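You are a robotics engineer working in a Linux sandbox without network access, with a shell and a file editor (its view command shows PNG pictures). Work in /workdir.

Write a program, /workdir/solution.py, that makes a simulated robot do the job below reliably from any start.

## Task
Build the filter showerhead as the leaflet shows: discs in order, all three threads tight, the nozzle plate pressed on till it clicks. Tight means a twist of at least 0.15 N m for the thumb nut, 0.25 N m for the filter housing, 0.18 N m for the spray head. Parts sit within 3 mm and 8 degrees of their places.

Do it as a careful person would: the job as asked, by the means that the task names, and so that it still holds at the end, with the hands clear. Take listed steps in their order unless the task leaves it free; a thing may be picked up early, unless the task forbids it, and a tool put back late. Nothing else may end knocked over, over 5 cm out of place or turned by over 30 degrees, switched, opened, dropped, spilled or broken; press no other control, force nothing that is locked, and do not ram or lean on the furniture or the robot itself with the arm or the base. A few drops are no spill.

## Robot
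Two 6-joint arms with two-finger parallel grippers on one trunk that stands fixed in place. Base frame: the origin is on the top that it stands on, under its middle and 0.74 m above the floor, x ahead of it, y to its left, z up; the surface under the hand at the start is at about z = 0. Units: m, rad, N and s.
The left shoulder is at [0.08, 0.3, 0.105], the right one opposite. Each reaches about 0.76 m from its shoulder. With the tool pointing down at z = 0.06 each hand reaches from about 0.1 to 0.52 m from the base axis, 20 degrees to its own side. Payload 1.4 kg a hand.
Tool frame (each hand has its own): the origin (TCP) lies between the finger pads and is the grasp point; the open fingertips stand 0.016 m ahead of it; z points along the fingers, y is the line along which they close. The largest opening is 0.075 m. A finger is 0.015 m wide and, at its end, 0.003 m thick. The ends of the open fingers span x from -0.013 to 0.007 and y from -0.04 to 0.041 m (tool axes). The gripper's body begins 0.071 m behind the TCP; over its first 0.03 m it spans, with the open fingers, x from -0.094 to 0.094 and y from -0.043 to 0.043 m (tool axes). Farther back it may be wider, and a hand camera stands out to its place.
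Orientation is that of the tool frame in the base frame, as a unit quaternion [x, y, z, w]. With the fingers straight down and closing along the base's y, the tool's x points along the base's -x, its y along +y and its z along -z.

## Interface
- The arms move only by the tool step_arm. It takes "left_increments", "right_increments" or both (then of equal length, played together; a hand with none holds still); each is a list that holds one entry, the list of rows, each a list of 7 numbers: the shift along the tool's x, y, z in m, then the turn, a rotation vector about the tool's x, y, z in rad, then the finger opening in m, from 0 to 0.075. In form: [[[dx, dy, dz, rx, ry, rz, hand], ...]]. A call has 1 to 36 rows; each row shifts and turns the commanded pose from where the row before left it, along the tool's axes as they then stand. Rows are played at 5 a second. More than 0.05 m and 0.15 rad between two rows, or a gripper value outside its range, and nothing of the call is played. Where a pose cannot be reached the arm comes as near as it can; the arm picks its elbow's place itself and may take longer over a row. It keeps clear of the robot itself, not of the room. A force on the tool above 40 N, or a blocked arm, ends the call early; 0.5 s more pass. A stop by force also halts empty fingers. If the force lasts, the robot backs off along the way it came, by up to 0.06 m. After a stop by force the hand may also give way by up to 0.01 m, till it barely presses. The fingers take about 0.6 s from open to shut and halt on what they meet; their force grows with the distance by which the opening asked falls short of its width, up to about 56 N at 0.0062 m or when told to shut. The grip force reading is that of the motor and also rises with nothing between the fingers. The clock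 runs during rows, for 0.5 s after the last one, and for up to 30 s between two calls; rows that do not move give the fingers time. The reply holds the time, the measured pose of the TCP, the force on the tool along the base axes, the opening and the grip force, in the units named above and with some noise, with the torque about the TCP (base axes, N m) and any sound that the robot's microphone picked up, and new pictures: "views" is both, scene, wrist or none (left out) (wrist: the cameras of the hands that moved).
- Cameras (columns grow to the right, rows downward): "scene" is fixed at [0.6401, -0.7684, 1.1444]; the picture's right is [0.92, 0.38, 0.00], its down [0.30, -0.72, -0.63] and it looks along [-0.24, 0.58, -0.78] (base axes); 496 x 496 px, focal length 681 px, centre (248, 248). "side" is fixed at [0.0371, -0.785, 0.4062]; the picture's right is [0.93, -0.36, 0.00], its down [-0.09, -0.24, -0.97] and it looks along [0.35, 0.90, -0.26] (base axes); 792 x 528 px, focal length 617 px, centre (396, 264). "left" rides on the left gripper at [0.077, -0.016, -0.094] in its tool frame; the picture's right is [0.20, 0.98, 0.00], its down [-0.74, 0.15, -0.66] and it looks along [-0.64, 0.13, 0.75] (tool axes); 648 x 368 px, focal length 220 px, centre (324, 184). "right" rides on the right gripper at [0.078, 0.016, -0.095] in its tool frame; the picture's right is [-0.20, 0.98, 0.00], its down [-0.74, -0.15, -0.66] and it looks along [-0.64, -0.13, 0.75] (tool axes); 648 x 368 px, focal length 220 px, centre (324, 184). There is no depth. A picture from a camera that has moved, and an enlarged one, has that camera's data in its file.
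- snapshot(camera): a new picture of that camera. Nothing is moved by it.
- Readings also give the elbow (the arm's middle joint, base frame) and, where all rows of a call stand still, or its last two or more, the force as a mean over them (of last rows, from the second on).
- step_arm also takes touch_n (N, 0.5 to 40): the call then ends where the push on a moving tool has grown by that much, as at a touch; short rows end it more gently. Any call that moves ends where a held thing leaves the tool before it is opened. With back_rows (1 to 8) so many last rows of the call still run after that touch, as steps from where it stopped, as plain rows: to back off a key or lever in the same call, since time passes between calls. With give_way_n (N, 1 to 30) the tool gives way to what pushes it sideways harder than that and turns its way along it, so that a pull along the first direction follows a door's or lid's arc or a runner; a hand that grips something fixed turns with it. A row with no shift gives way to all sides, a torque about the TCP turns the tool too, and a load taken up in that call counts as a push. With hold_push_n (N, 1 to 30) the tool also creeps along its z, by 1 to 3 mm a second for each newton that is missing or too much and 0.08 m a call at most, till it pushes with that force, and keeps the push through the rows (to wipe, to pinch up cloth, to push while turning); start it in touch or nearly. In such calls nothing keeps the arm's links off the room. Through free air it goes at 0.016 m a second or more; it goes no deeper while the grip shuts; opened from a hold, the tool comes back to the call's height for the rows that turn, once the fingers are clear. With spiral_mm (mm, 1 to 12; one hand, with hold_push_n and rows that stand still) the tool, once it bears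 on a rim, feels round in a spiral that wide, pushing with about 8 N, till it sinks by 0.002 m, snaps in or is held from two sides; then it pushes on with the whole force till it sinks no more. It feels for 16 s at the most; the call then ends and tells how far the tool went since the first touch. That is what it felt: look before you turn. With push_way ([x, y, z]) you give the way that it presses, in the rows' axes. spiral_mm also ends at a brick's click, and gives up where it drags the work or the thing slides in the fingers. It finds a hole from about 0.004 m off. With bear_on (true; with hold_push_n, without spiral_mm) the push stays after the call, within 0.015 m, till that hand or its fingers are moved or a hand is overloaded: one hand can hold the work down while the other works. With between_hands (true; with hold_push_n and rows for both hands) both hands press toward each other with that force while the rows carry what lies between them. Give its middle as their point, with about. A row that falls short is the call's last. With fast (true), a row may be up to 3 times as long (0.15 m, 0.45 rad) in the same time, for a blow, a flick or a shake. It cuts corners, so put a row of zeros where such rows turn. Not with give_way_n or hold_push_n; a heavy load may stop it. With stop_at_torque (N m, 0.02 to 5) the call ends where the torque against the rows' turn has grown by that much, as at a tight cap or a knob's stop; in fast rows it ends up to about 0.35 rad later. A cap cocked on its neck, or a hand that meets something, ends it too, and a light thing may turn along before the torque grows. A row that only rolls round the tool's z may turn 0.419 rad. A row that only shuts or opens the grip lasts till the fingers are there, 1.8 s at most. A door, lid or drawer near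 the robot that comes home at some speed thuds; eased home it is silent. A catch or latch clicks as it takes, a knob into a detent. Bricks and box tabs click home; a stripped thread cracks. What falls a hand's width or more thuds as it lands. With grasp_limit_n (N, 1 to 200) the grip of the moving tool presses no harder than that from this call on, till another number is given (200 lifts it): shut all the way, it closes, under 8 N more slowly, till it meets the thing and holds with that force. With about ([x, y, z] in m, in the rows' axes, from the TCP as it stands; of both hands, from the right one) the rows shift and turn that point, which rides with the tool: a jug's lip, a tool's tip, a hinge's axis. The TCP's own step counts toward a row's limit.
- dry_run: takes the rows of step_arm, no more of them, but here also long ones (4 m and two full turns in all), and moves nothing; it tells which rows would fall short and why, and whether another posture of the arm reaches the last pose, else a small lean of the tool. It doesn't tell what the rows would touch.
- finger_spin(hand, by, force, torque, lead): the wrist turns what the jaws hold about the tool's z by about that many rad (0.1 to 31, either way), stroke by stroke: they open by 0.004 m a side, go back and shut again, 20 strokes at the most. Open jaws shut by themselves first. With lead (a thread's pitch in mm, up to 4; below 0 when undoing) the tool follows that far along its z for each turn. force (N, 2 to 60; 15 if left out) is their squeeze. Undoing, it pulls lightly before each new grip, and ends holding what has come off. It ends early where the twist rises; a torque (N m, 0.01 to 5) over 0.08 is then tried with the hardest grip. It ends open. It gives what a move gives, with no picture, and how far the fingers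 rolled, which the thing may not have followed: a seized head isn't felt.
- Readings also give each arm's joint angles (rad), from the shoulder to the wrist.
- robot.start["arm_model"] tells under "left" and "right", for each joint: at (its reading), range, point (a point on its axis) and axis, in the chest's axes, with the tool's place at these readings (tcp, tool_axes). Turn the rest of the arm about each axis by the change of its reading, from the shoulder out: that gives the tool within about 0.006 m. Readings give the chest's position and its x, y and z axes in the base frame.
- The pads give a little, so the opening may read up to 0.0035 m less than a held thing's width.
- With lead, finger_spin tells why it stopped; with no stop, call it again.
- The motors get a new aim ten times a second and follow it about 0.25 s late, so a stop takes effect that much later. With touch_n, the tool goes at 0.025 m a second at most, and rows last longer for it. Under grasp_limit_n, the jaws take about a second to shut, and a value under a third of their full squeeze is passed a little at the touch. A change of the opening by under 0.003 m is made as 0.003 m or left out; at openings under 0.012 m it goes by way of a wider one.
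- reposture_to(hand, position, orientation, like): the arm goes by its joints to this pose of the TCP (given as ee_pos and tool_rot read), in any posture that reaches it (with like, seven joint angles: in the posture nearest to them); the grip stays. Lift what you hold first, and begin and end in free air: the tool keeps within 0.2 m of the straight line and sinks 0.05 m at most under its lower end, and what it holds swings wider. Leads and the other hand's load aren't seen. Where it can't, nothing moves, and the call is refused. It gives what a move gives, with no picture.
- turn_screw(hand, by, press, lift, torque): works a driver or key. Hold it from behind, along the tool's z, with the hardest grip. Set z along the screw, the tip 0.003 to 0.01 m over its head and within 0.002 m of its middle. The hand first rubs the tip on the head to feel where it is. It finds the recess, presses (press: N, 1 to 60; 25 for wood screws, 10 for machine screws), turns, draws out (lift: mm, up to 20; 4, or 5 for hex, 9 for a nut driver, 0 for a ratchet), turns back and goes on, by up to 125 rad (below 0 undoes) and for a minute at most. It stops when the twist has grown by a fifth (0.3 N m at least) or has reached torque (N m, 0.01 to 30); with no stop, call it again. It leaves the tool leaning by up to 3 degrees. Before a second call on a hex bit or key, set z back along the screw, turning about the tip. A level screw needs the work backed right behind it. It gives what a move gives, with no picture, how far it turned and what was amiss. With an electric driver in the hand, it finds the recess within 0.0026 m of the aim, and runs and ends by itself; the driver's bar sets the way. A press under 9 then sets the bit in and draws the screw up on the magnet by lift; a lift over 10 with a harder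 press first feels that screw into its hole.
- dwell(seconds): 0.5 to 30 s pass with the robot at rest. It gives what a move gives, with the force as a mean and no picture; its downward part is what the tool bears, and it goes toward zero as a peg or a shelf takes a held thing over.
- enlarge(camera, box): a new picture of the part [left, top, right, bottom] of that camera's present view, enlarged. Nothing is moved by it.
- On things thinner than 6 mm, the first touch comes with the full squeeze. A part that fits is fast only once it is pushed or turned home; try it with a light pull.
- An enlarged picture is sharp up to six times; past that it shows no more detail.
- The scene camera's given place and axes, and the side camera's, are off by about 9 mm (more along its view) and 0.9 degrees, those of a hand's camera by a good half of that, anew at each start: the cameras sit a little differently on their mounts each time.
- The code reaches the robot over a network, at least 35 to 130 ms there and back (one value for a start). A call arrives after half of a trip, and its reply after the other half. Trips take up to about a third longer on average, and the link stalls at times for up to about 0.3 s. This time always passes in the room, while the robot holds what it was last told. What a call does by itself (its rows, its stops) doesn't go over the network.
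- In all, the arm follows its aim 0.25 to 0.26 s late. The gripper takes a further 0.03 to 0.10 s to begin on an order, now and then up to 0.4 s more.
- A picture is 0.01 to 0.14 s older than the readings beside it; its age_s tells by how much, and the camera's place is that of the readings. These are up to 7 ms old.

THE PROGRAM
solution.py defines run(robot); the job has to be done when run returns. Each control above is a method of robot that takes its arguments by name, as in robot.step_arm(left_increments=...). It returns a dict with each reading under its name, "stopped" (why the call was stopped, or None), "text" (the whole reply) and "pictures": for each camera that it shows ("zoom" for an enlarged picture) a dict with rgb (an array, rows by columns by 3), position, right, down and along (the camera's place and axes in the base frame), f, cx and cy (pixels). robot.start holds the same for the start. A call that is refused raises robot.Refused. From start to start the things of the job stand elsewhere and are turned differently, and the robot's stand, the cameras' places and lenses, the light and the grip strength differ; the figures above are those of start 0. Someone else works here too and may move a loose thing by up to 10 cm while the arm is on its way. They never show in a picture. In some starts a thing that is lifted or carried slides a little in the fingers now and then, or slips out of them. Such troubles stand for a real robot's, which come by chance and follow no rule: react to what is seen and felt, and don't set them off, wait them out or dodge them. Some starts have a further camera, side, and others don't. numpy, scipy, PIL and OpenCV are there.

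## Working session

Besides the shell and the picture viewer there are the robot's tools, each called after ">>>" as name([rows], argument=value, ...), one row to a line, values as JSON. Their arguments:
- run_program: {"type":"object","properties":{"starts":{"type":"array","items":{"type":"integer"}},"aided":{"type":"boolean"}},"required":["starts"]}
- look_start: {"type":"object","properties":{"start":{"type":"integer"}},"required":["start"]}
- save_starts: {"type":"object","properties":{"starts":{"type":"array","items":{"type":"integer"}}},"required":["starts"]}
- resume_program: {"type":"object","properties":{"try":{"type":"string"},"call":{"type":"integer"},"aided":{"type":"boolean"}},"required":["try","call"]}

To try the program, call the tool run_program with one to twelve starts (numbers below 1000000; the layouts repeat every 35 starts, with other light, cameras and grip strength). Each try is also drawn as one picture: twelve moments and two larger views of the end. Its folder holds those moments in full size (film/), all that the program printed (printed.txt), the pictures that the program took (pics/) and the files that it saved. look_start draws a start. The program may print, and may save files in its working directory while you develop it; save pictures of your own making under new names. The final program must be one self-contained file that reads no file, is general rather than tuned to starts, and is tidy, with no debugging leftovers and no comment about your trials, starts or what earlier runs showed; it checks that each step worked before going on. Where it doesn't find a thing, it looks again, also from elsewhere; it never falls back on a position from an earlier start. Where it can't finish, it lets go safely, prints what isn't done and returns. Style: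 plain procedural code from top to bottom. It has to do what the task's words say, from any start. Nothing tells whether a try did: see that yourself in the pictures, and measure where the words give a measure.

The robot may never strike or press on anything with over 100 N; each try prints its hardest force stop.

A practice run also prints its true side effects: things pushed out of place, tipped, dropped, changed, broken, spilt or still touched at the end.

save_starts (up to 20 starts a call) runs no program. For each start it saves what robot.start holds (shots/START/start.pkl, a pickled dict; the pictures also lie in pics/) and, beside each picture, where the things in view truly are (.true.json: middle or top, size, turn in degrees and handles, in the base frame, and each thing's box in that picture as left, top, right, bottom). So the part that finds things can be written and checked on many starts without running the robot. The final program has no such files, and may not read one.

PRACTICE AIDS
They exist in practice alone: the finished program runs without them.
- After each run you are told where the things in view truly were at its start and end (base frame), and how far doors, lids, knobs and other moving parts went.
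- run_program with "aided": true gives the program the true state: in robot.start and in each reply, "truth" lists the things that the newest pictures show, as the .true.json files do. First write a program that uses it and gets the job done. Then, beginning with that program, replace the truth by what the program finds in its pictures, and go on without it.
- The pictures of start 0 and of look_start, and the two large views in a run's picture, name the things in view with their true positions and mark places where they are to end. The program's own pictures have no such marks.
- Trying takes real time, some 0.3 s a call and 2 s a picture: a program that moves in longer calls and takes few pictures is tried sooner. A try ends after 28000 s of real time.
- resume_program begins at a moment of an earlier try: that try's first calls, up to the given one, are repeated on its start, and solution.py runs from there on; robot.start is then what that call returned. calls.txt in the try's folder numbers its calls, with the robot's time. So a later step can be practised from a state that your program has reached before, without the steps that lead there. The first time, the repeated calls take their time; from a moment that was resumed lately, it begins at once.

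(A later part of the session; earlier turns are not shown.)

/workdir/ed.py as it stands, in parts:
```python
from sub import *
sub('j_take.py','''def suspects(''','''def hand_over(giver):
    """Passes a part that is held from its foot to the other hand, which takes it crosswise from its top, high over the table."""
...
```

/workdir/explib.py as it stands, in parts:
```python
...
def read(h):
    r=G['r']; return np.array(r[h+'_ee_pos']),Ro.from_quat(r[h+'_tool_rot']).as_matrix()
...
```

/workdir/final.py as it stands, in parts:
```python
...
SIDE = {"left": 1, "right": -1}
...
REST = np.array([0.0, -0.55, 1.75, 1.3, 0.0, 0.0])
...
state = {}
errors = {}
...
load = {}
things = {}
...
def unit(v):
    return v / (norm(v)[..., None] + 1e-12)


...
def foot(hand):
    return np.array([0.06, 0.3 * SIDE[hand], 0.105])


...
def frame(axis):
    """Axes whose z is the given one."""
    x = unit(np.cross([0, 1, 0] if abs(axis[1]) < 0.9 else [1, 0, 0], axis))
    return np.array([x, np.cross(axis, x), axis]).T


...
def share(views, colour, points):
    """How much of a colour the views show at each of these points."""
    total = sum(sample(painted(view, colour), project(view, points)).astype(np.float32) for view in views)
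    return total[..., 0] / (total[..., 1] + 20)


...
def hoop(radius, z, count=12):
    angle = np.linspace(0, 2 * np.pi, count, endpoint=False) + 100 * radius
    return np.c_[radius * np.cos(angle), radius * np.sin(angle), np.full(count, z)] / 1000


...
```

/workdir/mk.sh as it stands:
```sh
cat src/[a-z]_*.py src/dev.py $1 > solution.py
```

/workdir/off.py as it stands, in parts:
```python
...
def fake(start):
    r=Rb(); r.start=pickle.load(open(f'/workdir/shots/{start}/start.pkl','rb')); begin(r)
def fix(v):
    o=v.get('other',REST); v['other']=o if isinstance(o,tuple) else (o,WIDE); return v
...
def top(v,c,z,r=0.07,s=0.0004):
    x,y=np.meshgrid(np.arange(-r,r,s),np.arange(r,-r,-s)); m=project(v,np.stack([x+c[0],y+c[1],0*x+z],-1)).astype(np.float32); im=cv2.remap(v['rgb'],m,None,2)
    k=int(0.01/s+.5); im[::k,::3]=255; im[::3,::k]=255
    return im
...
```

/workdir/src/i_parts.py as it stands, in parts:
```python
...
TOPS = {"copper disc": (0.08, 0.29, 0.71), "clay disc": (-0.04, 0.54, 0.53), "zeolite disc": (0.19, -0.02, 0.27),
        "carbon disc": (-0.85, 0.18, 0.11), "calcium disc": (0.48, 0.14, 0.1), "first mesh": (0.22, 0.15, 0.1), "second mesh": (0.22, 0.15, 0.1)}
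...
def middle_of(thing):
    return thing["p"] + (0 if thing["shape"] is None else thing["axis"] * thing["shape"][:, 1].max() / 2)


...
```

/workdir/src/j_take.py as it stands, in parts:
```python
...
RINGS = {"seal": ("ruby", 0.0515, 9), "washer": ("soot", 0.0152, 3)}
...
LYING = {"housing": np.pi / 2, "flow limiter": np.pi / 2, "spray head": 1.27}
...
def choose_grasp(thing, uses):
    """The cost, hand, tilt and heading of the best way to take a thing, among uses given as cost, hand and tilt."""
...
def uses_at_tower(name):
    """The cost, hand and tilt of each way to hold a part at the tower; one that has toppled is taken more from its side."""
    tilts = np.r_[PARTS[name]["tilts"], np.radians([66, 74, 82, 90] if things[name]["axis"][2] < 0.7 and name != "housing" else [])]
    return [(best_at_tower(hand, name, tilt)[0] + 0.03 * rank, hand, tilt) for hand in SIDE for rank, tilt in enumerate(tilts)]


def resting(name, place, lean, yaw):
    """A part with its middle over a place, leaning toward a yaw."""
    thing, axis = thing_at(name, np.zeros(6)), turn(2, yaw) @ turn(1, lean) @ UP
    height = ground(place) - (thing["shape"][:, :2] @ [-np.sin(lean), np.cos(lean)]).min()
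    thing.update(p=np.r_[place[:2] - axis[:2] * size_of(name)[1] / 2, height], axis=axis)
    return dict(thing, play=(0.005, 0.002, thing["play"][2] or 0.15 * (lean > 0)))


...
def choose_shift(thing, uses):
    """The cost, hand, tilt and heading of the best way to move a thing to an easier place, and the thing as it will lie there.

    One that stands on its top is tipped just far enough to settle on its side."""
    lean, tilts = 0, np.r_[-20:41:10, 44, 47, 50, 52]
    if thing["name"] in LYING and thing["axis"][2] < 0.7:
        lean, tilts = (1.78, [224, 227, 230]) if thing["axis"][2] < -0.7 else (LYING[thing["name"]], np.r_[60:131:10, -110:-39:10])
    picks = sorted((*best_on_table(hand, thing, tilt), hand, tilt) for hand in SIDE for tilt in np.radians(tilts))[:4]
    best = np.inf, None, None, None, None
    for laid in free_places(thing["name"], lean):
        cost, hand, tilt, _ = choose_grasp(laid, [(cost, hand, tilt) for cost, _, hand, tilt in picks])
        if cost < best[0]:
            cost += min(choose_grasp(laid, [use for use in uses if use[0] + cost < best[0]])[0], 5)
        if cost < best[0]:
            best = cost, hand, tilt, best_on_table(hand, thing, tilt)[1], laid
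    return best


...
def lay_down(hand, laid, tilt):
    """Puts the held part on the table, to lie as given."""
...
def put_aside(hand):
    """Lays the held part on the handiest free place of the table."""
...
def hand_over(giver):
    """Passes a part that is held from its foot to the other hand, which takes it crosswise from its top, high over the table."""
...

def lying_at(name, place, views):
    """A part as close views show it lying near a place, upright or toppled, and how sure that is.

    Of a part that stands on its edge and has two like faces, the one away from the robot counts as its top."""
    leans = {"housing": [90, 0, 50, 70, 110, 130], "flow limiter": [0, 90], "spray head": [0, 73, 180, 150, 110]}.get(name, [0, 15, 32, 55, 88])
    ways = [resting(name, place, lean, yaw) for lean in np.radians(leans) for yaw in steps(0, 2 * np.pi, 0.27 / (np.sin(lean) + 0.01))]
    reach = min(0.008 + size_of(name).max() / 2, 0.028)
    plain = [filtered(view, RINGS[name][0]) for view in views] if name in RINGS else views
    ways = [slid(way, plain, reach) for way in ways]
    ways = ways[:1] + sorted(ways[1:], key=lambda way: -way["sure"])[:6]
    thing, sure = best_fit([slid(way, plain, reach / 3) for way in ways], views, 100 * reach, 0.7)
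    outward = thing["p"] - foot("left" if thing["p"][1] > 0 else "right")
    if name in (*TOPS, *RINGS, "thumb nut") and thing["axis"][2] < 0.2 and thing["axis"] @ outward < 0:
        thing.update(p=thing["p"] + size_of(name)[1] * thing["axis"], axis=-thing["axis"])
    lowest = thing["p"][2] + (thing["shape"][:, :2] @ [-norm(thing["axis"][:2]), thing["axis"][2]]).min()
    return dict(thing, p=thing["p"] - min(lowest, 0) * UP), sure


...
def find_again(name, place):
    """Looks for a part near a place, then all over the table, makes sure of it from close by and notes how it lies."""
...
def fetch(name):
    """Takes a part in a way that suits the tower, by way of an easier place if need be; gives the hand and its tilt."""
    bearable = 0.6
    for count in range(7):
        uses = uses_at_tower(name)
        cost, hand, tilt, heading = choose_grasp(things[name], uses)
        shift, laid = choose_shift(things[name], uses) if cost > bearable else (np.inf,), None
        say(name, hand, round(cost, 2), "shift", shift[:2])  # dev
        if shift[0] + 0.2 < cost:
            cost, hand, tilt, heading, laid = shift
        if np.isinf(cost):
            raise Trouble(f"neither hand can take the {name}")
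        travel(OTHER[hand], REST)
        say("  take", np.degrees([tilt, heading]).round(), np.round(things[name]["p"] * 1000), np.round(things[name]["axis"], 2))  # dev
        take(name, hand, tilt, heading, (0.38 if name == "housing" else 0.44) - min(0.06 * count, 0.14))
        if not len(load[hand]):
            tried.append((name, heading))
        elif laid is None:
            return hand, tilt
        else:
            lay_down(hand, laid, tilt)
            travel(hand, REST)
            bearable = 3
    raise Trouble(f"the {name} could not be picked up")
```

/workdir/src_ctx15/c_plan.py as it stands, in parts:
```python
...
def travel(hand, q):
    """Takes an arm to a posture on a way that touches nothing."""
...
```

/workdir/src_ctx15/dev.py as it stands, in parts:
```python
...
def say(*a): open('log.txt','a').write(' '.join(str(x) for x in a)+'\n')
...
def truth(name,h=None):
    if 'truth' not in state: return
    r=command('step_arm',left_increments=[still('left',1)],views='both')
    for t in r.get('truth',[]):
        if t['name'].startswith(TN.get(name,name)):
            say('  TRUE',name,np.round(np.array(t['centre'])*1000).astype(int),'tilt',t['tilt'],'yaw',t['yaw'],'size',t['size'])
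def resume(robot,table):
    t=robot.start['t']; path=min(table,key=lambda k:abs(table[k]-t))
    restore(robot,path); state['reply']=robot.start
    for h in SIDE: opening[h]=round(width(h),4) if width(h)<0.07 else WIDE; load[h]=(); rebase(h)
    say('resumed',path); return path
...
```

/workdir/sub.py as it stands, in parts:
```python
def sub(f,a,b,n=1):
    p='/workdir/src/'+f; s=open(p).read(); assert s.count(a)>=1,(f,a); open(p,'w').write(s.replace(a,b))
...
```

View /workdir/m.png

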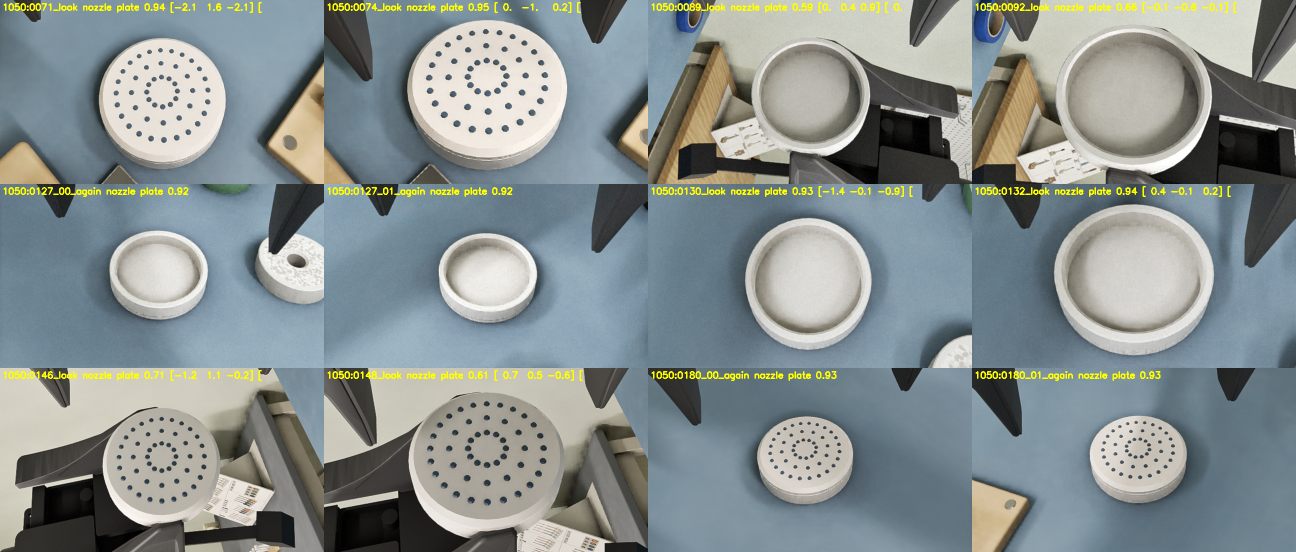

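```bash
cd /workdir && cp -r src src_ctx16 && python - <<'E'
from sub import *
sub('j_take.py','''def lying_at(name, place, views):
    """A part as close views show it lying near a place, upright or toppled, and how sure that is.

    Of a part that stands on its edge and has two like faces, the one away from the robot counts as its top."""
''','''def reversed_ends(thing, views):
    """Whether a part's top is at the other end from where its outline put it.

    The plate's top shows its nozzles. Of a part on its edge with two like faces, the one away from the robot counts as the top."""
    name, middle, axis = thing["name"], middle_of(thing), thing["axis"]
    if name != "nozzle plate":
        return name not in LYING and axis[2] < 0.2 and axis @ (middle - foot("left" if middle[1] > 0 else "right")) < 0
    view = max(views, key=lambda view: abs(unit(view["p"] - middle) @ axis))
    facing = np.sign((view["p"] - middle) @ axis)
    face = middle + np.vstack([hoop(radius, 6 * facing, 24) for radius in (5, 7, 9)]) @ frame(axis).T
    say("  nozzles", share([view], "edge", face[None]).mean().round(2))  # dev
    return (share([view], "edge", face[None]).mean() > 0.3) != (facing > 0)


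def lying_at(name, place, views):
    """A part as close views show it lying near a place, upright or toppled, and how sure that is."""
''')
sub('j_take.py','''    outward = thing["p"] - foot("left" if thing["p"][1] > 0 else "right")
    if name in (*TOPS, *RINGS, "thumb nut") and thing["axis"][2] < 0.2 and thing["axis"] @ outward < 0:
''','''    if reversed_ends(thing, views):
''')
sub('j_take.py','''(LYING[thing["name"]], np.r_[60:131:10, -110:-39:10])
''','''(LYING[thing["name"]], np.r_[60:131:10, -110:-39:10])
    elif thing["axis"][2] < -0.7:
        lean, tilts = np.pi, 180 + tilts[tilts > 0]
''')
sub('j_take.py','''    One that stands on its top is tipped just far enough to settle on its side."""''','''    A long one that stands on its top is tipped just far enough to settle on its side."""''')
sub('j_take.py','''    """Takes a part in a way that suits the tower, by way of an easier place if need be; gives the hand and its tilt."""
    bearable = 0.6
    for count in range(7):
        uses = uses_at_tower(name)
''','''    """Takes a part in a way that suits the tower, first moving it or turning it over if need be; gives the hand and its tilt."""
    bearable = 0.6
    for count in range(8):
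        upside_down = name not in LYING and things[name]["axis"][2] < -0.7
        uses = [(tilt, hand, np.pi + tilt) for hand in SIDE for tilt in (0.02, 0.17, 0.34)] if upside_down else uses_at_tower(name)
''')
sub('j_take.py','''        elif laid is None:
            return hand, tilt
        else:
            lay_down(hand, laid, tilt)
            travel(hand, REST)
            bearable = 3
''','''        elif laid:
            lay_down(hand, laid, tilt)
            travel(hand, REST)
            bearable = 3
        elif upside_down:
            put_aside(hand_over(hand))
        else:
            return hand, tilt
''')
E
cat off.py; sed -n 1,60p src/i_parts.py; cat src/c_plan.py
```

```text
import pickle,sys,numpy as np,glob
exec(''.join(open(f).read() for f in sorted(glob.glob('/workdir/src/[a-z]_*.py'))+['/workdir/src/dev.py']))
from tools import montage
class Rb: pass
def fake(start):
    r=Rb(); r.start=pickle.load(open(f'/workdir/shots/{start}/start.pkl','rb')); begin(r)
def fix(v):
    o=v.get('other',REST); v['other']=o if isinstance(o,tuple) else (o,WIDE); return v
def views(run,tag="*"): return [fix(dict(pickle.load(open(f,"rb")),name=f.split("/")[-1][:-4])) for f in sorted(glob.glob(f"/workdir/runs/{run}{chr(42) if len(run)==3 else str()}/views/*_{tag}.pkl"))]
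def flip(im): return np.ascontiguousarray(im[::-1,::-1])
def draw(v,X,col=(255,0,0),im=None,k=1):
    if im is None: im=cv2.resize(v['rgb'],None,fx=k,fy=k,interpolation=cv2.INTER_CUBIC)
    for u in (project(v,X)+0.5)*k-0.5:
        if abs(u).max()<5000: cv2.circle(im,tuple(np.round(u*16).astype(int)),8,col,-1,cv2.LINE_AA,4)
    return im
def gridpic(v,o,ax,r,z0,z1,s=0.0001,every=0.005):
    ax=np.array(ax,float); u=unit(np.cross(ax,v['p']-o))
    a,z=np.meshgrid(np.arange(-r,r,s),np.arange(z1,z0,-s)); m=project(v,o+a[...,None]*u+z[...,None]*ax).astype(np.float32)
    im=cv2.remap(v['rgb'],m,None,2)
    for k in range(int(np.ceil(z0/every)),int(z1/every)+1):
        i=min(im.shape[0]-1,int(round((z1-k*every)/s))); im[i,::5]=(255,0,0); cv2.putText(im,str(round(k*every*1000)),(0,i),0,0.4,(255,255,0))
    for k in range(-int(r/every),int(r/every)+1): im[::5,min(im.shape[1]-1,int(round((r+k*every)/s)))]=(255,0,0)
    return im
def bundle(V,shapefn,d0,p0,ax0=UP,sp=(0.01,0.01,1e-5),sa=1e-5,sd=0.002,reaches=(12,8,5,3,2,1.5,1.5),group=None,sv=(0.001,0.003)):
    """dims d (mm), pose, per-view perturbation"""
    d0=np.array(d0,float); n=len(d0); group=group or list(range(len(V))); G=max(group)+1
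    sig=np.r_[np.ones(n)*sd*1000,sp,[sa]*3,np.tile([sv[0]]*3+[sv[1]]*3,G)]; x=np.zeros(len(sig))
    def un(x):
        y=x*sig; W=[dict(v,p=v['p']+y[n+6+6*g:n+9+6*g],R=rot(y[n+9+6*g:n+12+6*g])@v['R']) for v,g in zip(V,group)]
        return d0+y[:n],np.array(p0)+y[n:n+3],rot(y[n+3:n+6]),W
    def sh(d): return np.array(shapefn(*d),float)*[0.001,0.001,1]
    for v in V: soft(v)
    for w in reaches:
        d,p,A,W=un(x); S=sh(d); M=[]
        for v in W:
            ax=A@ax0; P,nr=contour(v,S,p,ax); E,wt=edges(v,project(v,p+P),nr,w)
            z=P@ax; rad_=P-z[:,None]*ax; r=norm(rad_); rz=np.c_[r,z]
            a,b=S[:-1,:2],S[1:,:2]; t=np.clip(((rz[:,None]-a)*(b-a)).sum(-1)/(((b-a)**2).sum(-1)+1e-14),0,1); k=norm(a+t[...,None]*(b-a)-rz[:,None]).argmin(1)
            M.append((unit(rad_)@A,k,t[np.arange(len(k)),k],nr,E,wt))
        def f(x):
            d,p,A,W=un(x); S=sh(d); out=[]
            for v,(u,k,t,nr,E,wt) in zip(W,M):
                rz=S[k,:2]+t[:,None]*(S[k+1,:2]-S[k,:2]); X=p+(u*rz[:,:1]+rz[:,1:]*ax0)@A.T
                out.append(((project(v,X)-E)*nr).sum(1)*wt)
            return np.r_[np.concatenate(out),0.3*np.repeat(x,10)]
        r=least_squares(f,x,loss='cauchy',f_scale=max(0.6,w/4),max_nfev=15); x=r.x
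    d,p,A,W=un(x); print('dims',np.round(d,2),'p',np.round(p*1000,1),'ax',np.round(A@ax0,3),'res',np.median(abs(r.fun)).round(2))
    return d,p,A@ax0,W,[flip(draw(v,p+contour(v,sh(d),p,A@ax0)[0])) for v in W]
def top(v,c,z,r=0.07,s=0.0004):
    x,y=np.meshgrid(np.arange(-r,r,s),np.arange(r,-r,-s)); m=project(v,np.stack([x+c[0],y+c[1],0*x+z],-1)).astype(np.float32); im=cv2.remap(v['rgb'],m,None,2)
    k=int(0.01/s+.5); im[::k,::3]=255; im[::3,::k]=255
    return im
STARTS=[0,3,6,8,12,13,16,20,24,29,30,33]
WORLD=pickle.load(open('/workdir/W.pkl','rb'))
def survey_views(s,tag='wide'):
    fake(s); V=views(f'020_start{s}',tag)
    for v in V: v.setdefault('other',REST); placed(v)
    if tag=='wide':
        for h in SIDE: find_cast([v for v in V if v['hand']==h])
    return V

def rough_views(s):
    V=survey_views(s); e,off=pickle.load(open('/workdir/rough.pkl','rb'))[s]; errors.update(e)
    for h in SIDE: find_tips([v for v in V if v['hand']==h])
    for v in V: placed(v)
    return V,[dict(t,centre=np.array(t['centre'])+[*off,0]) for t in WORLD[s%35]]

def fine_views(s):
    V,T=rough_views(s); e,th=pickle.load(open(f'/workdir/fine{s}.pkl','rb')); errors.update(e)
    for v in V: placed(v)
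    G=np.array([t['p'][:2] for t in th[:-1]]); TT=np.array([t['centre'][:2] for t in T]); d=G[:,None]-TT; off=np.median(d[np.arange(len(G)),norm(d).argmin(1)],0)
    return V,[dict(t,centre=t['centre']+[*off,0]) for t in T],th
def ck(path):
    s,*rest=pickle.load(open('/workdir/runs/'+path,'rb')); state.update(s)
    for a,b in zip((errors,aim,opening,load,things,held),rest): a.update(b)
def traces(run,lo=0,hi=99999,tag='*',cols=4,scale=0.6,pick=None):
    ims=[]
    for v in views(run,tag):
        n=int(v['name'][:4])
        if not lo<=n<=hi or (pick and n not in pick): continue
        errors.update(v.get('errors',{})); im=v['rgb'].copy()
        for o,c in zip(v.get('objs',[]),[(255,0,0),(0,255,0),(255,255,0)]): draw(v,o['p']+contour(v,o['shape'],o['p'],o['axis'])[0][::2],c,im)
        im=flip(im); cv2.putText(im,v['name']+' '+v.get('text','')[:40],(4,20),0,0.6,(255,255,0),2); ims.append(im)
    montage(ims,min(cols,len(ims)),'/workdir/m.png',scale); print(len(ims))
import json
def picviews(d,count=28,skip=0):
    """the first hand pictures of a run, as views"""
    fake(0); things.clear(); V=[]
    files=[f for f in sorted(glob.glob(f'/workdir/runs/{d}/pics/*.json'),key=lambda f:int(os.path.basename(f).split('_')[0])) if not os.path.basename(f).startswith('000')][skip:skip+count+1]
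    for f,nx in zip(files[:count],files[1:]+files[-1:]):
        j=json.load(open(f)); h=(nx if 'zoom' in f else f).split('_')[-1][:-5]
        if h not in SIDE: break
        off_,mounted=state['mount'][h]; A=camera_axes(j)@mounted.T; p=np.array(j['position'])-A@off_
        V.append(placed(dict(hand=h,q=inverse(h,p,A),gap=WIDE,other=(REST,WIDE),rgb=cv2.imread(f[:-4]+'png')[...,::-1].copy(),f=j['f'],c=np.array([j['cx'],j['cy']])-0.5)))
    for h in SIDE:
        W=[v for v in V[:16] if v['hand']==h]; find_cast(W); find_tips(W)
    return V
def miss_at(ref,h,p,tilt=0.6):
    """how far the present calibration puts the tool from where the reference does, in mm"""
    q=joints_for(h,p,tool_axes(bearing(h,p),tilt)); return np.round((true_pose(h,q,ref[h])[0]-p)*1000)


# ---------------------------------------------------------------- the parts

def profile(*rows):
    """Radius and height (mm) along the side of a round body, and whether a rim shows there."""
    return np.array(rows, float) * [0.001, 0.001, 1]


def disc(hole, radius, height):
    return profile((hole, 0, 1), (radius, 0, 0), (radius, 0.3, 1), (radius, height - 0.7, 1), (radius - 0.7, height, 0),
                   (hole + 1.4, height, 0), (hole, height - 1.4, 1), (hole, 0, 0))


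def band(inner, outer, height):
    return profile((inner, 0.5, 1), (inner + 0.5, 0, 0), (outer - 0.5, 0, 0), (outer, 0.5, 1), (outer, height - 0.5, 1),
                   (outer - 0.5, height, 0), (inner + 0.5, height, 0), (inner, height - 0.5, 1), (inner, 0.5, 0))


DISC, MESH = disc(5.6, 23, 13), disc(5.6, 23, 8)

# The marks by which each thing is found, and its shape.
KINDS = {
    "leaflet": ("leaflet", None), "board": ("board", None),
    "stand": ("block", profile((0, 52, 0), (31, 52, 1), (31, 60, 1), (24.3, 60, 0), (24.3, 73, 0), (23, 74, 1), (4.9, 74, 0),
                               (4.9, 154, 1), (4.5, 154, 0), (4.5, 165.5, 0), (4.1, 166, 0), (4.1, 168, 1), (0, 168, 0))),
    "copper disc": ("copper", DISC), "clay disc": ("clay", DISC), "zeolite disc": ("zeolite", DISC),
    "carbon disc": ("carbon", DISC), "thumb nut": ("nut", disc(5.3, 14, 13)),
    "first mesh": ("pale", MESH), "second mesh": ("pale", MESH), "calcium disc": ("pale", DISC),
    "spray head": ("head", profile((0, 0, 0), (15.6, 0, 1), (15.6, 24.7, 0), (29, 43.5, 0), (29, 53.5, 1), (25, 53.5, 0),
                                   (25, 60.8, 0), (23.8, 62, 1), (0, 62, 0))),
    "nozzle plate": ("plate", profile((0, 0, 0), (29, 0, 1), (29, 10.5, 1), (27, 12.5, 0), (0, 12.5, 0))),
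    "flow limiter": ("limiter", profile((0, 0, 0), (5.2, 0, 0), (6.5, 1, 1), (6.5, 18.5, 1), (5.2, 20, 1), (0, 20, 0))),
    "housing": ("housing", profile((0, 16, 0), (24.8, 16, 0), (24.8, 1.5, 0), (26.3, 0, 1), (29, 0, 1), (29, 16, 1), (28.4, 16, 0),
                                   (28.4, 110.5, 1), (28.4, 113.5, 1), (24, 116, 0), (10.4, 116, 0), (10.2, 131, 1),
                                   (8.4, 131, 0), (7, 129.6, 1), (7, 120, 0), (0, 120, 0))),
    "seal": ("seal", band(25, 29.4, 5)), "washer": ("washer", band(7.1, 10.4, 5)),
}
# How much lighter, redder and yellower than the table the top of each disc is.
TOPS = {"copper disc": (0.08, 0.29, 0.71), "clay disc": (-0.04, 0.54, 0.53), "zeolite disc": (0.19, -0.02, 0.27),
        "carbon disc": (-0.85, 0.18, 0.11), "calcium disc": (0.48, 0.14, 0.1), "first mesh": (0.22, 0.15, 0.1), "second mesh": (0.22, 0.15, 0.1)}


def thing_at(name, pose):
    """A thing lying at a pose of its marks; its play says how far it may be from there sideways, in height and in tilt."""
    axes = tipped(pose)
    thing = {"name": name, "shape": KINDS[name][1], "p": pose[:3], "axis": axes[:, 2], "yaw": pose[5], "play": (0.01, 0.001, 0)}
    if name == "housing":
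        thing.update(p=pose[:3] + axes @ [-0.0655, 0, 0.029], axis=axes[:, 0], play=(0.01, 0.002, 0.05))
    elif name in ("seal", "washer"):
        thing.update(p=pose[:3] + 0.0175 * axes[:, 2], play=(0.005, 0.003, 0.2))
    return thing


def middle_of(thing):
    return thing["p"] + (0 if thing["shape"] is None else thing["axis"] * thing["shape"][:, 1].max() / 2)


def note(thing):
    """Enters a thing, with the room that it takes, among those that are known."""


# ---------------------------------------------------------------- keeping clear of things

def hand_balls(hand, gap):
    """Balls (x, y, z, radius) that cover the fingers, the gripper and its camera, in tool axes."""
    balls = []
    for s in (1, -1):
        for z, xs, out, radius in ((0.011, (0.002, -0.008), 0.0, 0.005), (-0.005, (0.001, -0.018), 0.004, 0.007),
                                   (-0.025, (-0.002, -0.02, -0.035), 0.008, 0.01),
                                   (-0.048, (-0.005, -0.03, -0.055, -0.078, -0.095), 0.011, 0.014)):
            balls += [(x, s * (gap / 2 + out), z, radius) for x in xs]
        balls += [(0.002, s * (gap / 2 + out), z, radius) for out, z, radius in ((0.003, 0.002, 0.006), (0.006, -0.014, 0.008), (0.013, -0.036, 0.01), (0.019, -0.05, 0.011), (0.01, -0.064, 0.011))]
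    balls += [(x, y, -0.076, 0.019) for x in (-0.012, -0.047, -0.083) for y in (-0.027, 0, 0.027)]
    balls += [(-0.044, 0, z, 0.036) for z in (-0.1, -0.135, -0.17)]
    balls += [(x, -0.14 * SIDE[hand] * (x + 0.044), -0.105, radius)
              for x, radius in ((0, 0.013), (0.025, 0.013), (0.05, 0.013), (0.085, 0.016))]
    return np.array(balls)


def arm_balls(hand, q, gap, carried=()):
    """Middles and radii of balls that cover an arm (the first ten), its hand and what it carries."""
    points, frames = chain(hand, true_joints(hand, q, errors[hand]))
    knee = points[2] + frames[2] @ [-0.06, 0, 0.03]
    arm = [points[1] + part * (points[2] - points[1]) for part in (0.3, 0.55, 0.8, 1)]
    arm += [knee + part * (points[3] - knee) for part in (0, 0.25, 0.5, 0.75, 1)]
    arm.append(points[4] + frames[3] @ [-0.06, 0, 0])
    balls = np.vstack([hand_balls(hand, gap), *carried])
    middles = np.concatenate([np.stack(arm, -2), points[6][..., None, :] + balls[:, :3] @ np.swapaxes(frames[5], -1, -2)], -2)
    return foot(hand) + errors[hand][FOOT] + (middles - foot(hand)) @ rot(errors[hand][LEAN]).T, np.r_[[0.045] * 9, 0.04, balls[:, 3]]


def post(p, radius, top, half=(0, 0), yaw=0.0):
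    """An obstacle: a rectangle on the table, widened by a radius, up to a height."""
    return p[0], p[1], radius, top, *half, np.cos(yaw), np.sin(yaw)


def beside(points, posts):
    """How far points lie beside each post, seen from above."""
    x, y = points[..., None, 0] - posts[:, 0], points[..., None, 1] - posts[:, 1]
    along, across = abs(x * posts[:, 6] + y * posts[:, 7]) - posts[:, 4], abs(y * posts[:, 6] - x * posts[:, 7]) - posts[:, 5]
    return np.hypot(np.maximum(along, 0), np.maximum(across, 0)) + np.minimum(np.maximum(along, across), 0) - posts[:, 2]


def obstacles(*ignored):
    plates = [post(foot(hand) + errors[hand][FOOT], 0, 0.022, (0.038, 0.102)) for hand in SIDE] + [post((0, 0), 0.055, 0.06)]
    return np.array(plates + [row for name, thing in things.items() if name not in ignored for row in thing["posts"]])


def rooms(hand, q, posts, gap, carried=(), floor=0.0):
    """The room between each ball of an arm and the floor, the posts and the robot; the fingertips may reach the floor."""
    middles, radii = arm_balls(hand, q, gap, carried)
    across = beside(middles, posts)
    above = middles[..., None, 2] - posts[:, 3]
    room = np.where((across > 0) & (above > 0), np.hypot(across, above), np.maximum(across, above)).min(-1)
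    room = np.minimum(room, middles[..., 2] - floor + 0.01 * (radii < 0.009))
    others, sizes = arm_balls(OTHER[hand], joints(OTHER[hand]), opening[OTHER[hand]], load[OTHER[hand]])
    fixed = np.vstack([np.c_[others, sizes + 0.012], MAST, [(*foot(OTHER[hand])[:2], z, 0.07) for z in (0.02, 0.09)]])
    room = np.minimum(room, (cdist(middles.reshape(-1, 3), fixed[:, :3]) - fixed[:, 3]).min(-1).reshape(room.shape))
    own = np.concatenate([middles[..., :3, :], np.broadcast_to(foot(hand) - [[0, 0, 0.08], [0, 0, 0.01]], q.shape[:-1] + (2, 3))], -2)
    room[..., 10:] = np.minimum(room[..., 10:], norm(middles[..., 10:, None, :] - own[..., None, :, :]).min(-1) - 0.06)
    return room - radii, radii < 0.009


def clearance(hand, q, posts, floor=0.0):
    return rooms(hand, q, posts, opening[hand], load[hand], floor)[0].min(-1)


def awkwardness(hand, p, axes, posts, gap):
    """How near joint ends and obstacles come along runs of tool poses: 0 if far, over 3 if very near, infinite if they are met."""
    q = joints_for(hand, p, np.broadcast_to(axes, p.shape + (3,)))
    ease = np.zeros(p.shape[:-2] + (3,))
    ease[..., 0] = slack(q).min(-1) / 0.25
    able = ease[..., 0] > 0.04
    if able.any():
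        room, tips = rooms(hand, q[able], posts, gap)
        ease[able, 1:] = np.c_[room[..., ~tips].min((-1, -2)) / 0.02, room[..., tips].min((-1, -2)) / 0.008 + 0.2]
    return np.where(ease.min(-1) > 0.04, (np.maximum(1 - ease, 0) ** 2).sum(-1) + 3 * (ease.min(-1) < 0.15), np.inf)


def route(a, b, room):
    """Joint postures from a to b with free straight moves between them; None if none is found."""
    ends = np.array([a, b])
    tight = room(ends) - 0.003

    def free(x, y):
        q = np.linspace(x, y, int(np.abs(y - x).max() / 0.04) + 3)
        need = np.minimum(0.025, (tight + 0.06 * np.abs(q[:, None] - ends).max(-1)).min(-1))
        return (room(q) > need).all()

    if free(a, b):
        return [a, b]
    dice, trees = np.random.RandomState(1), [[[a]], [[b]]]
    for count in range(900):
        tree, rest = trees[count % 2], trees[1 - count % 2]
        middle = a + (b - a) * dice.rand()
        wish = np.clip(middle + 0.4 * dice.rand() * (REST - middle) * [0, 1, 1, 1, 0, 0] + 0.4 * dice.randn(6), LOW + 0.08, HIGH - 0.08)
        branch = min(tree, key=lambda path: np.abs(path[-1] - wish).sum())
        q = branch[-1] + (wish - branch[-1]) * min(1, dice.choice([0.2, 0.6]) / np.abs(wish - branch[-1]).max())
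        if not free(branch[-1], q):
            continue
        tree.append(branch + [q])
        meeting = min(rest, key=lambda path: np.abs(path[-1] - q).sum())
        if free(meeting[-1], q):
            path = (tree[-1] + meeting[::-1])[::1 - 2 * (count % 2)]
            short, i = [a], 0
            while i < len(path) - 1:
                i = next(j for j in range(len(path) - 1, i, -1) if j == i + 1 or free(path[i], path[j]))
                short.append(path[i])
            return short
    return None


def travel(hand, q):
    """Takes an arm to a posture on a way that touches nothing."""
    for _ in range(3):
        if np.abs(joints(hand) - q).max() < 0.03 and abs(width(hand) - opening[hand]) * (not len(load[hand])) < 0.003:
            return
        posts = obstacles(*[held["name"]] if len(load[hand]) else [])
        corners = route(joints(hand), q, lambda x: clearance(hand, x, posts, 0.05))
        if corners is None:
            raise Trouble(f"no free way for the {hand} arm")
        path = []
        for a, b in zip(corners, corners[1:]):
            p, axes = forward(hand, np.linspace(a, b, 11))
            spin = norm(rotvec(np.swapaxes(axes[:-1], 1, 2) @ axes[1:])).max()
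            count = int(10 * max(norm(np.diff(p, axis=0)).max() / 0.038, spin / 0.12, np.abs(b - a).max() / 1.5)) + 1
            part = np.r_[0.4, np.arange(1, count), count - 0.4, count] / count if count > 1 else np.array([0.5, 1])
            path += list(a + part[:, None] * (b - a))
        if follow(hand, path, rest=1) and np.abs(joints(hand) - q).max() < 0.05:
            return
        rebase(hand)
    raise Trouble(f"the {hand} arm was stopped on its way")
```

```bash
cd /workdir && cat > t_pl.py <<'E'
from off import *
fake(0)
out=[]
for f in sorted(glob.glob('runs/08*/views/*_again.pkl')+glob.glob('runs/07*/views/*_again.pkl')+glob.glob('runs/087*/views/*_look.pkl')):
    v=fix(pickle.load(open(f,'rb')))
    t=v['objs'][0]
    if t is None or t['name']!='nozzle plate' or v.get('cast') is None: continue
    if float(v['text'].split()[2])<0.4: continue
    errors.update(v['errors']); state['cast',v['hand']]=v['cast']
    v['open']=np.ones(v['rgb'].shape[:2],bool)
    m,axis=middle_of(t),t['axis']; facing=np.sign((v['p']-m)@axis)
    face=m+np.vstack([hoop(r,6*facing,24) for r in (5,7,9)])@frame(axis).T
    print(f[5:],v['text'][13:18],axis.round(1),round(float(unit(v['p']-m)@axis),2),share([v],'edge',face[None]).mean().round(2))
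E
python t_pl.py
```

```text
071_start10/views/0518_00_again.pkl 0.88 [0. 0. 1.] 0.78 0.44
071_start10/views/0518_01_again.pkl 0.88 [0. 0. 1.] 0.77 0.33
071_start10/views/0549_00_again.pkl 0.91 [0. 0. 1.] 0.78 0.45
071_start10/views/0549_01_again.pkl 0.91 [0. 0. 1.] 0.77 0.33
071_start10/views/0581_00_again.pkl 0.92 [0. 0. 1.] 0.78 0.36
071_start10/views/0581_01_again.pkl 0.92 [0. 0. 1.] 0.77 0.33
071_start14/views/0458_00_again.pkl 0.91 [0. 0. 1.] 0.79 0.37
071_start14/views/0458_01_again.pkl 0.91 [0. 0. 1.] 0.79 0.33
071_start9/views/0560_00_again.pkl 0.93 [0. 0. 1.] 0.78 0.44
071_start9/views/0560_01_again.pkl 0.93 [0. 0. 1.] 0.78 0.37
077_start47/views/1295_00_again.pkl 0.79 [0. 0. 1.] 0.77 0.47
077_start47/views/1295_01_again.pkl 0.79 [0. 0. 1.] 0.77 0.41
080_start27/views/1116_00_again.pkl 0.90 [0. 0. 1.] 0.79 0.45
080_start27/views/1116_01_again.pkl 0.90 [0. 0. 1.] 0.78 0.43
080_start32/views/1328_00_again.pkl 0.43 [ 0.  -1.   0.1] -0.03 0.66
080_start32/views/1328_01_again.pkl 0.43 [ 0.  -1.   0.1] 0.42 0.02
080_start32/views/1403_00_again.pkl 0.42 [0.8 0.  0.6] -0.03 0.9
080_start32/views/1403_01_again.pkl 0.42 [0.8 0.  0.6] -0.07 0.37
080_start32/views/1428_00_again.pkl 0.46 [0.8 0.  0.6] -0.17 0.0
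080_start32/views/1428_01_again.pkl 0.46 [0.8 0.  0.6] -0.03 0.91
080_start32/views/1555_00_again.pkl 0.40 [0.8 0.  0.6] -0.03 0.89
080_start32/views/1555_01_again.pkl 0.40 [0.8 0.  0.6] -0.06 0.47
080_start32/views/1575_00_again.pkl 0.40 [0.8 0.  0.6] -0.07 0.79
080_start32/views/1575_01_again.pkl 0.40 [0.8 0.  0.6] -0.03 0.9
080_start32/views/1597_00_again.pkl 0.44 [0.8 0.  0.6] -0.05 0.84
080_start32/views/1597_01_again.pkl 0.44 [0.8 0.  0.6] 0.01 0.5
080_start32/views/1617_00_again.pkl 0.42 [0.8 0.  0.6] -0.03 0.89
080_start32/views/1617_01_again.pkl 0.42 [0.8 0.  0.6] -0.05 0.88
080_start32/views/1637_00_again.pkl 0.40 [0.8 0.  0.6] -0.04 0.0
080_start32/views/1637_01_again.pkl 0.40 [0.8 0.  0.6] -0.12 0.03
080_start32/views/1756_00_again.pkl 0.42 [0.8 0.  0.6] -0.03 0.9
080_start32/views/1756_01_again.pkl 0.42 [0.8 0.  0.6] -0.08 0.7
080_start32/views/1778_00_again.pkl 0.51 [0.8 0.  0.6] -0.06 0.72
080_start32/views/1778_01_again.pkl 0.51 [0.8 0.  0.6] -0.02 0.9
080_start32/views/1798_00_again.pkl 0.51 [0.8 0.  0.6] -0.06 0.76
080_start32/views/1798_01_again.pkl 0.51 [0.8 0.  0.6] -0.03 0.9
082_start1024/views/1420_00_again.pkl 0.91 [0. 0. 1.] 0.68 0.47
082_start1024/views/1420_01_again.pkl 0.91 [0. 0. 1.] 0.68 0.49
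082_start1024/views/1451_00_again.pkl 0.91 [0. 0. 1.] 0.79 0.4
082_start1024/views/1451_01_again.pkl 0.91 [0. 0. 1.] 0.79 0.42
087_start1050/views/0071_look.pkl 0.94  [ 0.  0. -1.] -0.92 0.36
087_start1050/views/0074_look.pkl 0.95  [ 0.  0. -1.] -0.85 0.33
087_start1050/views/0089_look.pkl 0.59  [ 0.  1. -0.] 0.9 0.02
087_start1050/views/0092_look.pkl 0.66  [ 0.  1. -0.] 0.87 0.02
087_start1050/views/0127_00_again.pkl 0.92 [0. 0. 1.] 0.77 0.01
087_start1050/views/0127_01_again.pkl 0.92 [0. 0. 1.] 0.78 0.02
087_start1050/views/0130_look.pkl 0.93  [ 0.  0. -1.] -0.93 0.01
087_start1050/views/0132_look.pkl 0.94  [ 0.  0. -1.] -0.86 0.01
087_start1050/views/0146_look.pkl 0.71  [-0. -1.  0.] 0.93 0.35
087_start1050/views/0148_look.pkl 0.61  [-0. -1. -0.] 0.87 0.34
087_start1050/views/0180_00_again.pkl 0.93 [0. 0. 1.] 0.78 0.41
087_start1050/views/0180_01_again.pkl 0.93 [0. 0. 1.] 0.77 0.44
```

```bash
cd /workdir && python - <<'E'
from sub import *
sub('j_take.py','.mean() > 0.3) != (facing > 0)','.mean() > 0.13) != (facing > 0)')
E
cat > e72.py <<'E'


def run(robot):
    resume(robot,{'087_start1050/ck_flip0.pkl':0}); name='nozzle plate'
    try:
        find_again(name,things[name]['p'])
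        hand,tilt=fetch(name); truth(name)
        put_aside(hand); travel(hand,REST)
        t0=time.process_time()
        for place in ([0.62,0.0],[0.66,-0.3],[0.15,0.05],[0.6,0.4]):
            t=resting(name,np.array(place),np.pi,0)
            uses=[(tilt, hand, np.pi + tilt) for hand in SIDE for tilt in (0.02, 0.17, 0.34)]
            s=choose_shift(t,uses)
            say(place,choose_grasp(t,uses),s[:4],s[4] and s[4]['p'],time.process_time()-t0)
    except Trouble as t: print('stopped',t)
E
sh mk.sh e72.py; tail -3 runs/087_start1050/calls.txt; grep -n "^ *12[5-8]" runs/087_start1050/calls.txt
```

```text
178 349.6 s step_arm
179 349.7 s enlarge
180 352.1 s step_arm
125:125 258.3 s step_arm
126:126 258.3 s enlarge
127:127 261.1 s step_arm
128:128 263.7 s step_arm
```

>>> resume_program(try="087_start1050", call=127, aided=true)

```text
start 1050: the program ran to its end; ended at 409 s after 92 calls; force stops 0; side effects: none; picture: runs/088_start1050/film.png
truly, at the start (base frame, m): housing seal middle [0.332, -0.222, 0.019], turned -85.0 degrees; mesh screen middle [0.548, -0.107, 0.004], turned 136.0 degrees; copper filter disc middle [0.422, 0.104, 0.007], turned -140.0 degrees; calcium filter disc middle [0.309, 0.22, 0.007], turned 124.0 degrees; carbon filter disc middle [0.504, 0.269, 0.007], turned 155.0 degrees; clay filter disc middle [0.542, 0.103, 0.007], turned 165.0 degrees; zeolite filter disc middle [0.411, 0.199, 0.007], turned 30.0 degrees; mesh screen middle [0.247, 0.054, 0.004], turned -2.0 degrees; flow limiter middle [0.33, -0.131, 0.01], turned 85.0 degrees; rubber washer middle [0.34, -0.28, 0.02], turned -90.0 degrees; thumb nut middle [0.33, 0.102, 0.007], turned -65.0 degrees; filter housing middle [0.605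, -0.172, 0.029], turned 79.0 degrees; spray head middle [0.299, -0.025, 0.031], turned 76.0 degrees; nozzle plate middle [0.427, -0.155, 0.007], turned -76.0 degrees; leaflet middle [0.715, 0.176, 0.133], turned -90.0 degrees
truly, at the end (base frame, m): housing seal middle [0.332, -0.222, 0.019], turned -85.0 degrees; mesh screen middle [0.548, -0.107, 0.004], turned 136.0 degrees; copper filter disc middle [0.422, 0.104, 0.007], turned -140.0 degrees; calcium filter disc middle [0.309, 0.22, 0.007], turned 124.0 degrees; carbon filter disc middle [0.504, 0.269, 0.007], turned 155.0 degrees; clay filter disc middle [0.542, 0.103, 0.007], turned 165.0 degrees; zeolite filter disc middle [0.411, 0.199, 0.007], turned 30.0 degrees; mesh screen middle [0.247, 0.054, 0.004], turned -2.0 degrees; flow limiter middle [0.33, -0.131, 0.01], turned 85.0 degrees; rubber washer middle [0.34, -0.28, 0.02], turned -90.0 degrees; thumb nut middle [0.33, 0.102, 0.007], turned -65.0 degrees; filter housing middle [0.605, -0.172, 0.029], turned 79.0 degrees; spray head middle [0.299, -0.025, 0.031], turned 76.0 degrees; nozzle plate middle [0.206, 0.179, 0.007], turned -154.0 degrees
```

```bash
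cd /workdir && cat runs/088_start1050/log.txt | cut -c1-260; cat runs/088_start1050/printed.txt; cat summ.py
```

```text
resumed 087_start1050/ck_flip0.pkl
  sighted 0.86 [338. 301.]
  nozzles 0.03
  found 0.92 [341. 301.   8.] [-0. -0. -1.]
nozzle plate left 0.02 shift (inf,)
  take [181.   0.] [341. 301.  14.] [-0. -0. -1.]
  look 142 nozzle plate 0.94 [-0.9 -0.1 -1.2] [ 0.  0. -1.]
  look 144 nozzle plate 0.94 [-0.1  0.1  0. ] [ 0.  0. -1.]
  at [-0.2 -0.2 -0.1]
  grip n153 F [0.7 0.1 0.1] w 0.0572 g 9.1
  look 158 nozzle plate 0.61 [-0.8  1.4  0.3] [-0.06 -1.   -0.01]
  look 160 nozzle plate 0.55 [ 0.2  0.6 -0.1] [-0.03 -1.    0.01]
nozzle plate right 0.0 shift (inf,)
  take [42. -6.] [ 420. -360.    0.] [0. 0. 1.]
  look 190 nozzle plate 0.89 [-0.2  0.  -0. ] [0. 0. 1.]
  look 193 nozzle plate 0.92 [0.7 0.9 0. ] [0. 0. 1.]
  at [ 0.7 -0.2  0.2]
  grip n200 F [-0.7 -0.6  0.7] w 0.0572 g 16.3
  TRUE nozzle plate [ 426 -359   81] tilt 0 yaw 128.0 size [0.058, 0.058, 0.013]
[0.62, 0.0] (inf, None, None, None) (inf, None, None, None) None 0.1510497899999983
[0.66, -0.3] (inf, None, None, None) (np.float64(0.024048861043169716), 'right', np.float64(3.839724354387525), np.float64(0.0)) [ 0.4    -0.36    0.0125] 14.967764956
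[0.15, 0.05] (np.float64(0.021604777694207485), 'right', 3.161592653589793, np.float64(1.361356816555577)) (np.float64(0.025069840841101844), 'right', np.float64(3.3161255787892263), np.float64(1.361356816555577)) [ 0.4    -0.36    0.0125] 38.464193479
[0.6, 0.4] (inf, None, None, None) (np.float64(0.04496266505532539), 'left', np.float64(3.9095375244672983), np.float64(-0.4188790204786391)) [0.3    0.3    0.0125] 48.684001196
import sys,re,glob
for d in sorted(glob.glob(f'/workdir/runs/{sys.argv[1]}_start*'),key=lambda d:int(d.split('start')[1])):
    if len(sys.argv)>2 and d.split('start')[1] not in sys.argv[2:]: continue
    L=open(d+'/log.txt').read().split('\n'); out=[]; ev=[]; seg=[]
    for l in L:
        seg.append(l)
        if l.startswith(('STOP','SLIP','TROUBLE','  TRUE','  sighted','  found','NOTE')) and 'torque' not in l: ev.append(re.sub(r'stopped in |\(the readings.*|; the commanded.*','',l)[:130])
        if 'heard' in l: ev.append(l[:60])
        if l.startswith('== check'):
            m=re.match(r'== checkpoint (.*) call (\d+) t ([\d.]+)',l); c=lambda k:sum(x.startswith(k) for x in seg)
            out.append(f"{m[1][:5]}@{m[2]}"+''.join(f' {t}{c(k)}' for t,k,n in (('T','  take',1),('A','  off',2),('S','  sunk',1),('C','  combed',0),('K','  stroke',0)) if c(k)>n)); seg=[]; t=m[3]
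    print('##',d.split('/')[-1],'t',t,open(d+'/printed.txt').read().strip()[:100]); print('  '+' | '.join(out))
    for e in ev: print('    ',e)
```

```bash
cd /workdir && sh mk.sh && python -c "import ast;ast.parse(open('solution.py').read())" && df -h /workdir | tail -1 && du -sh runs
```

```text
/dev/vda        252G   13G   69G  16% /
11G	runs
```

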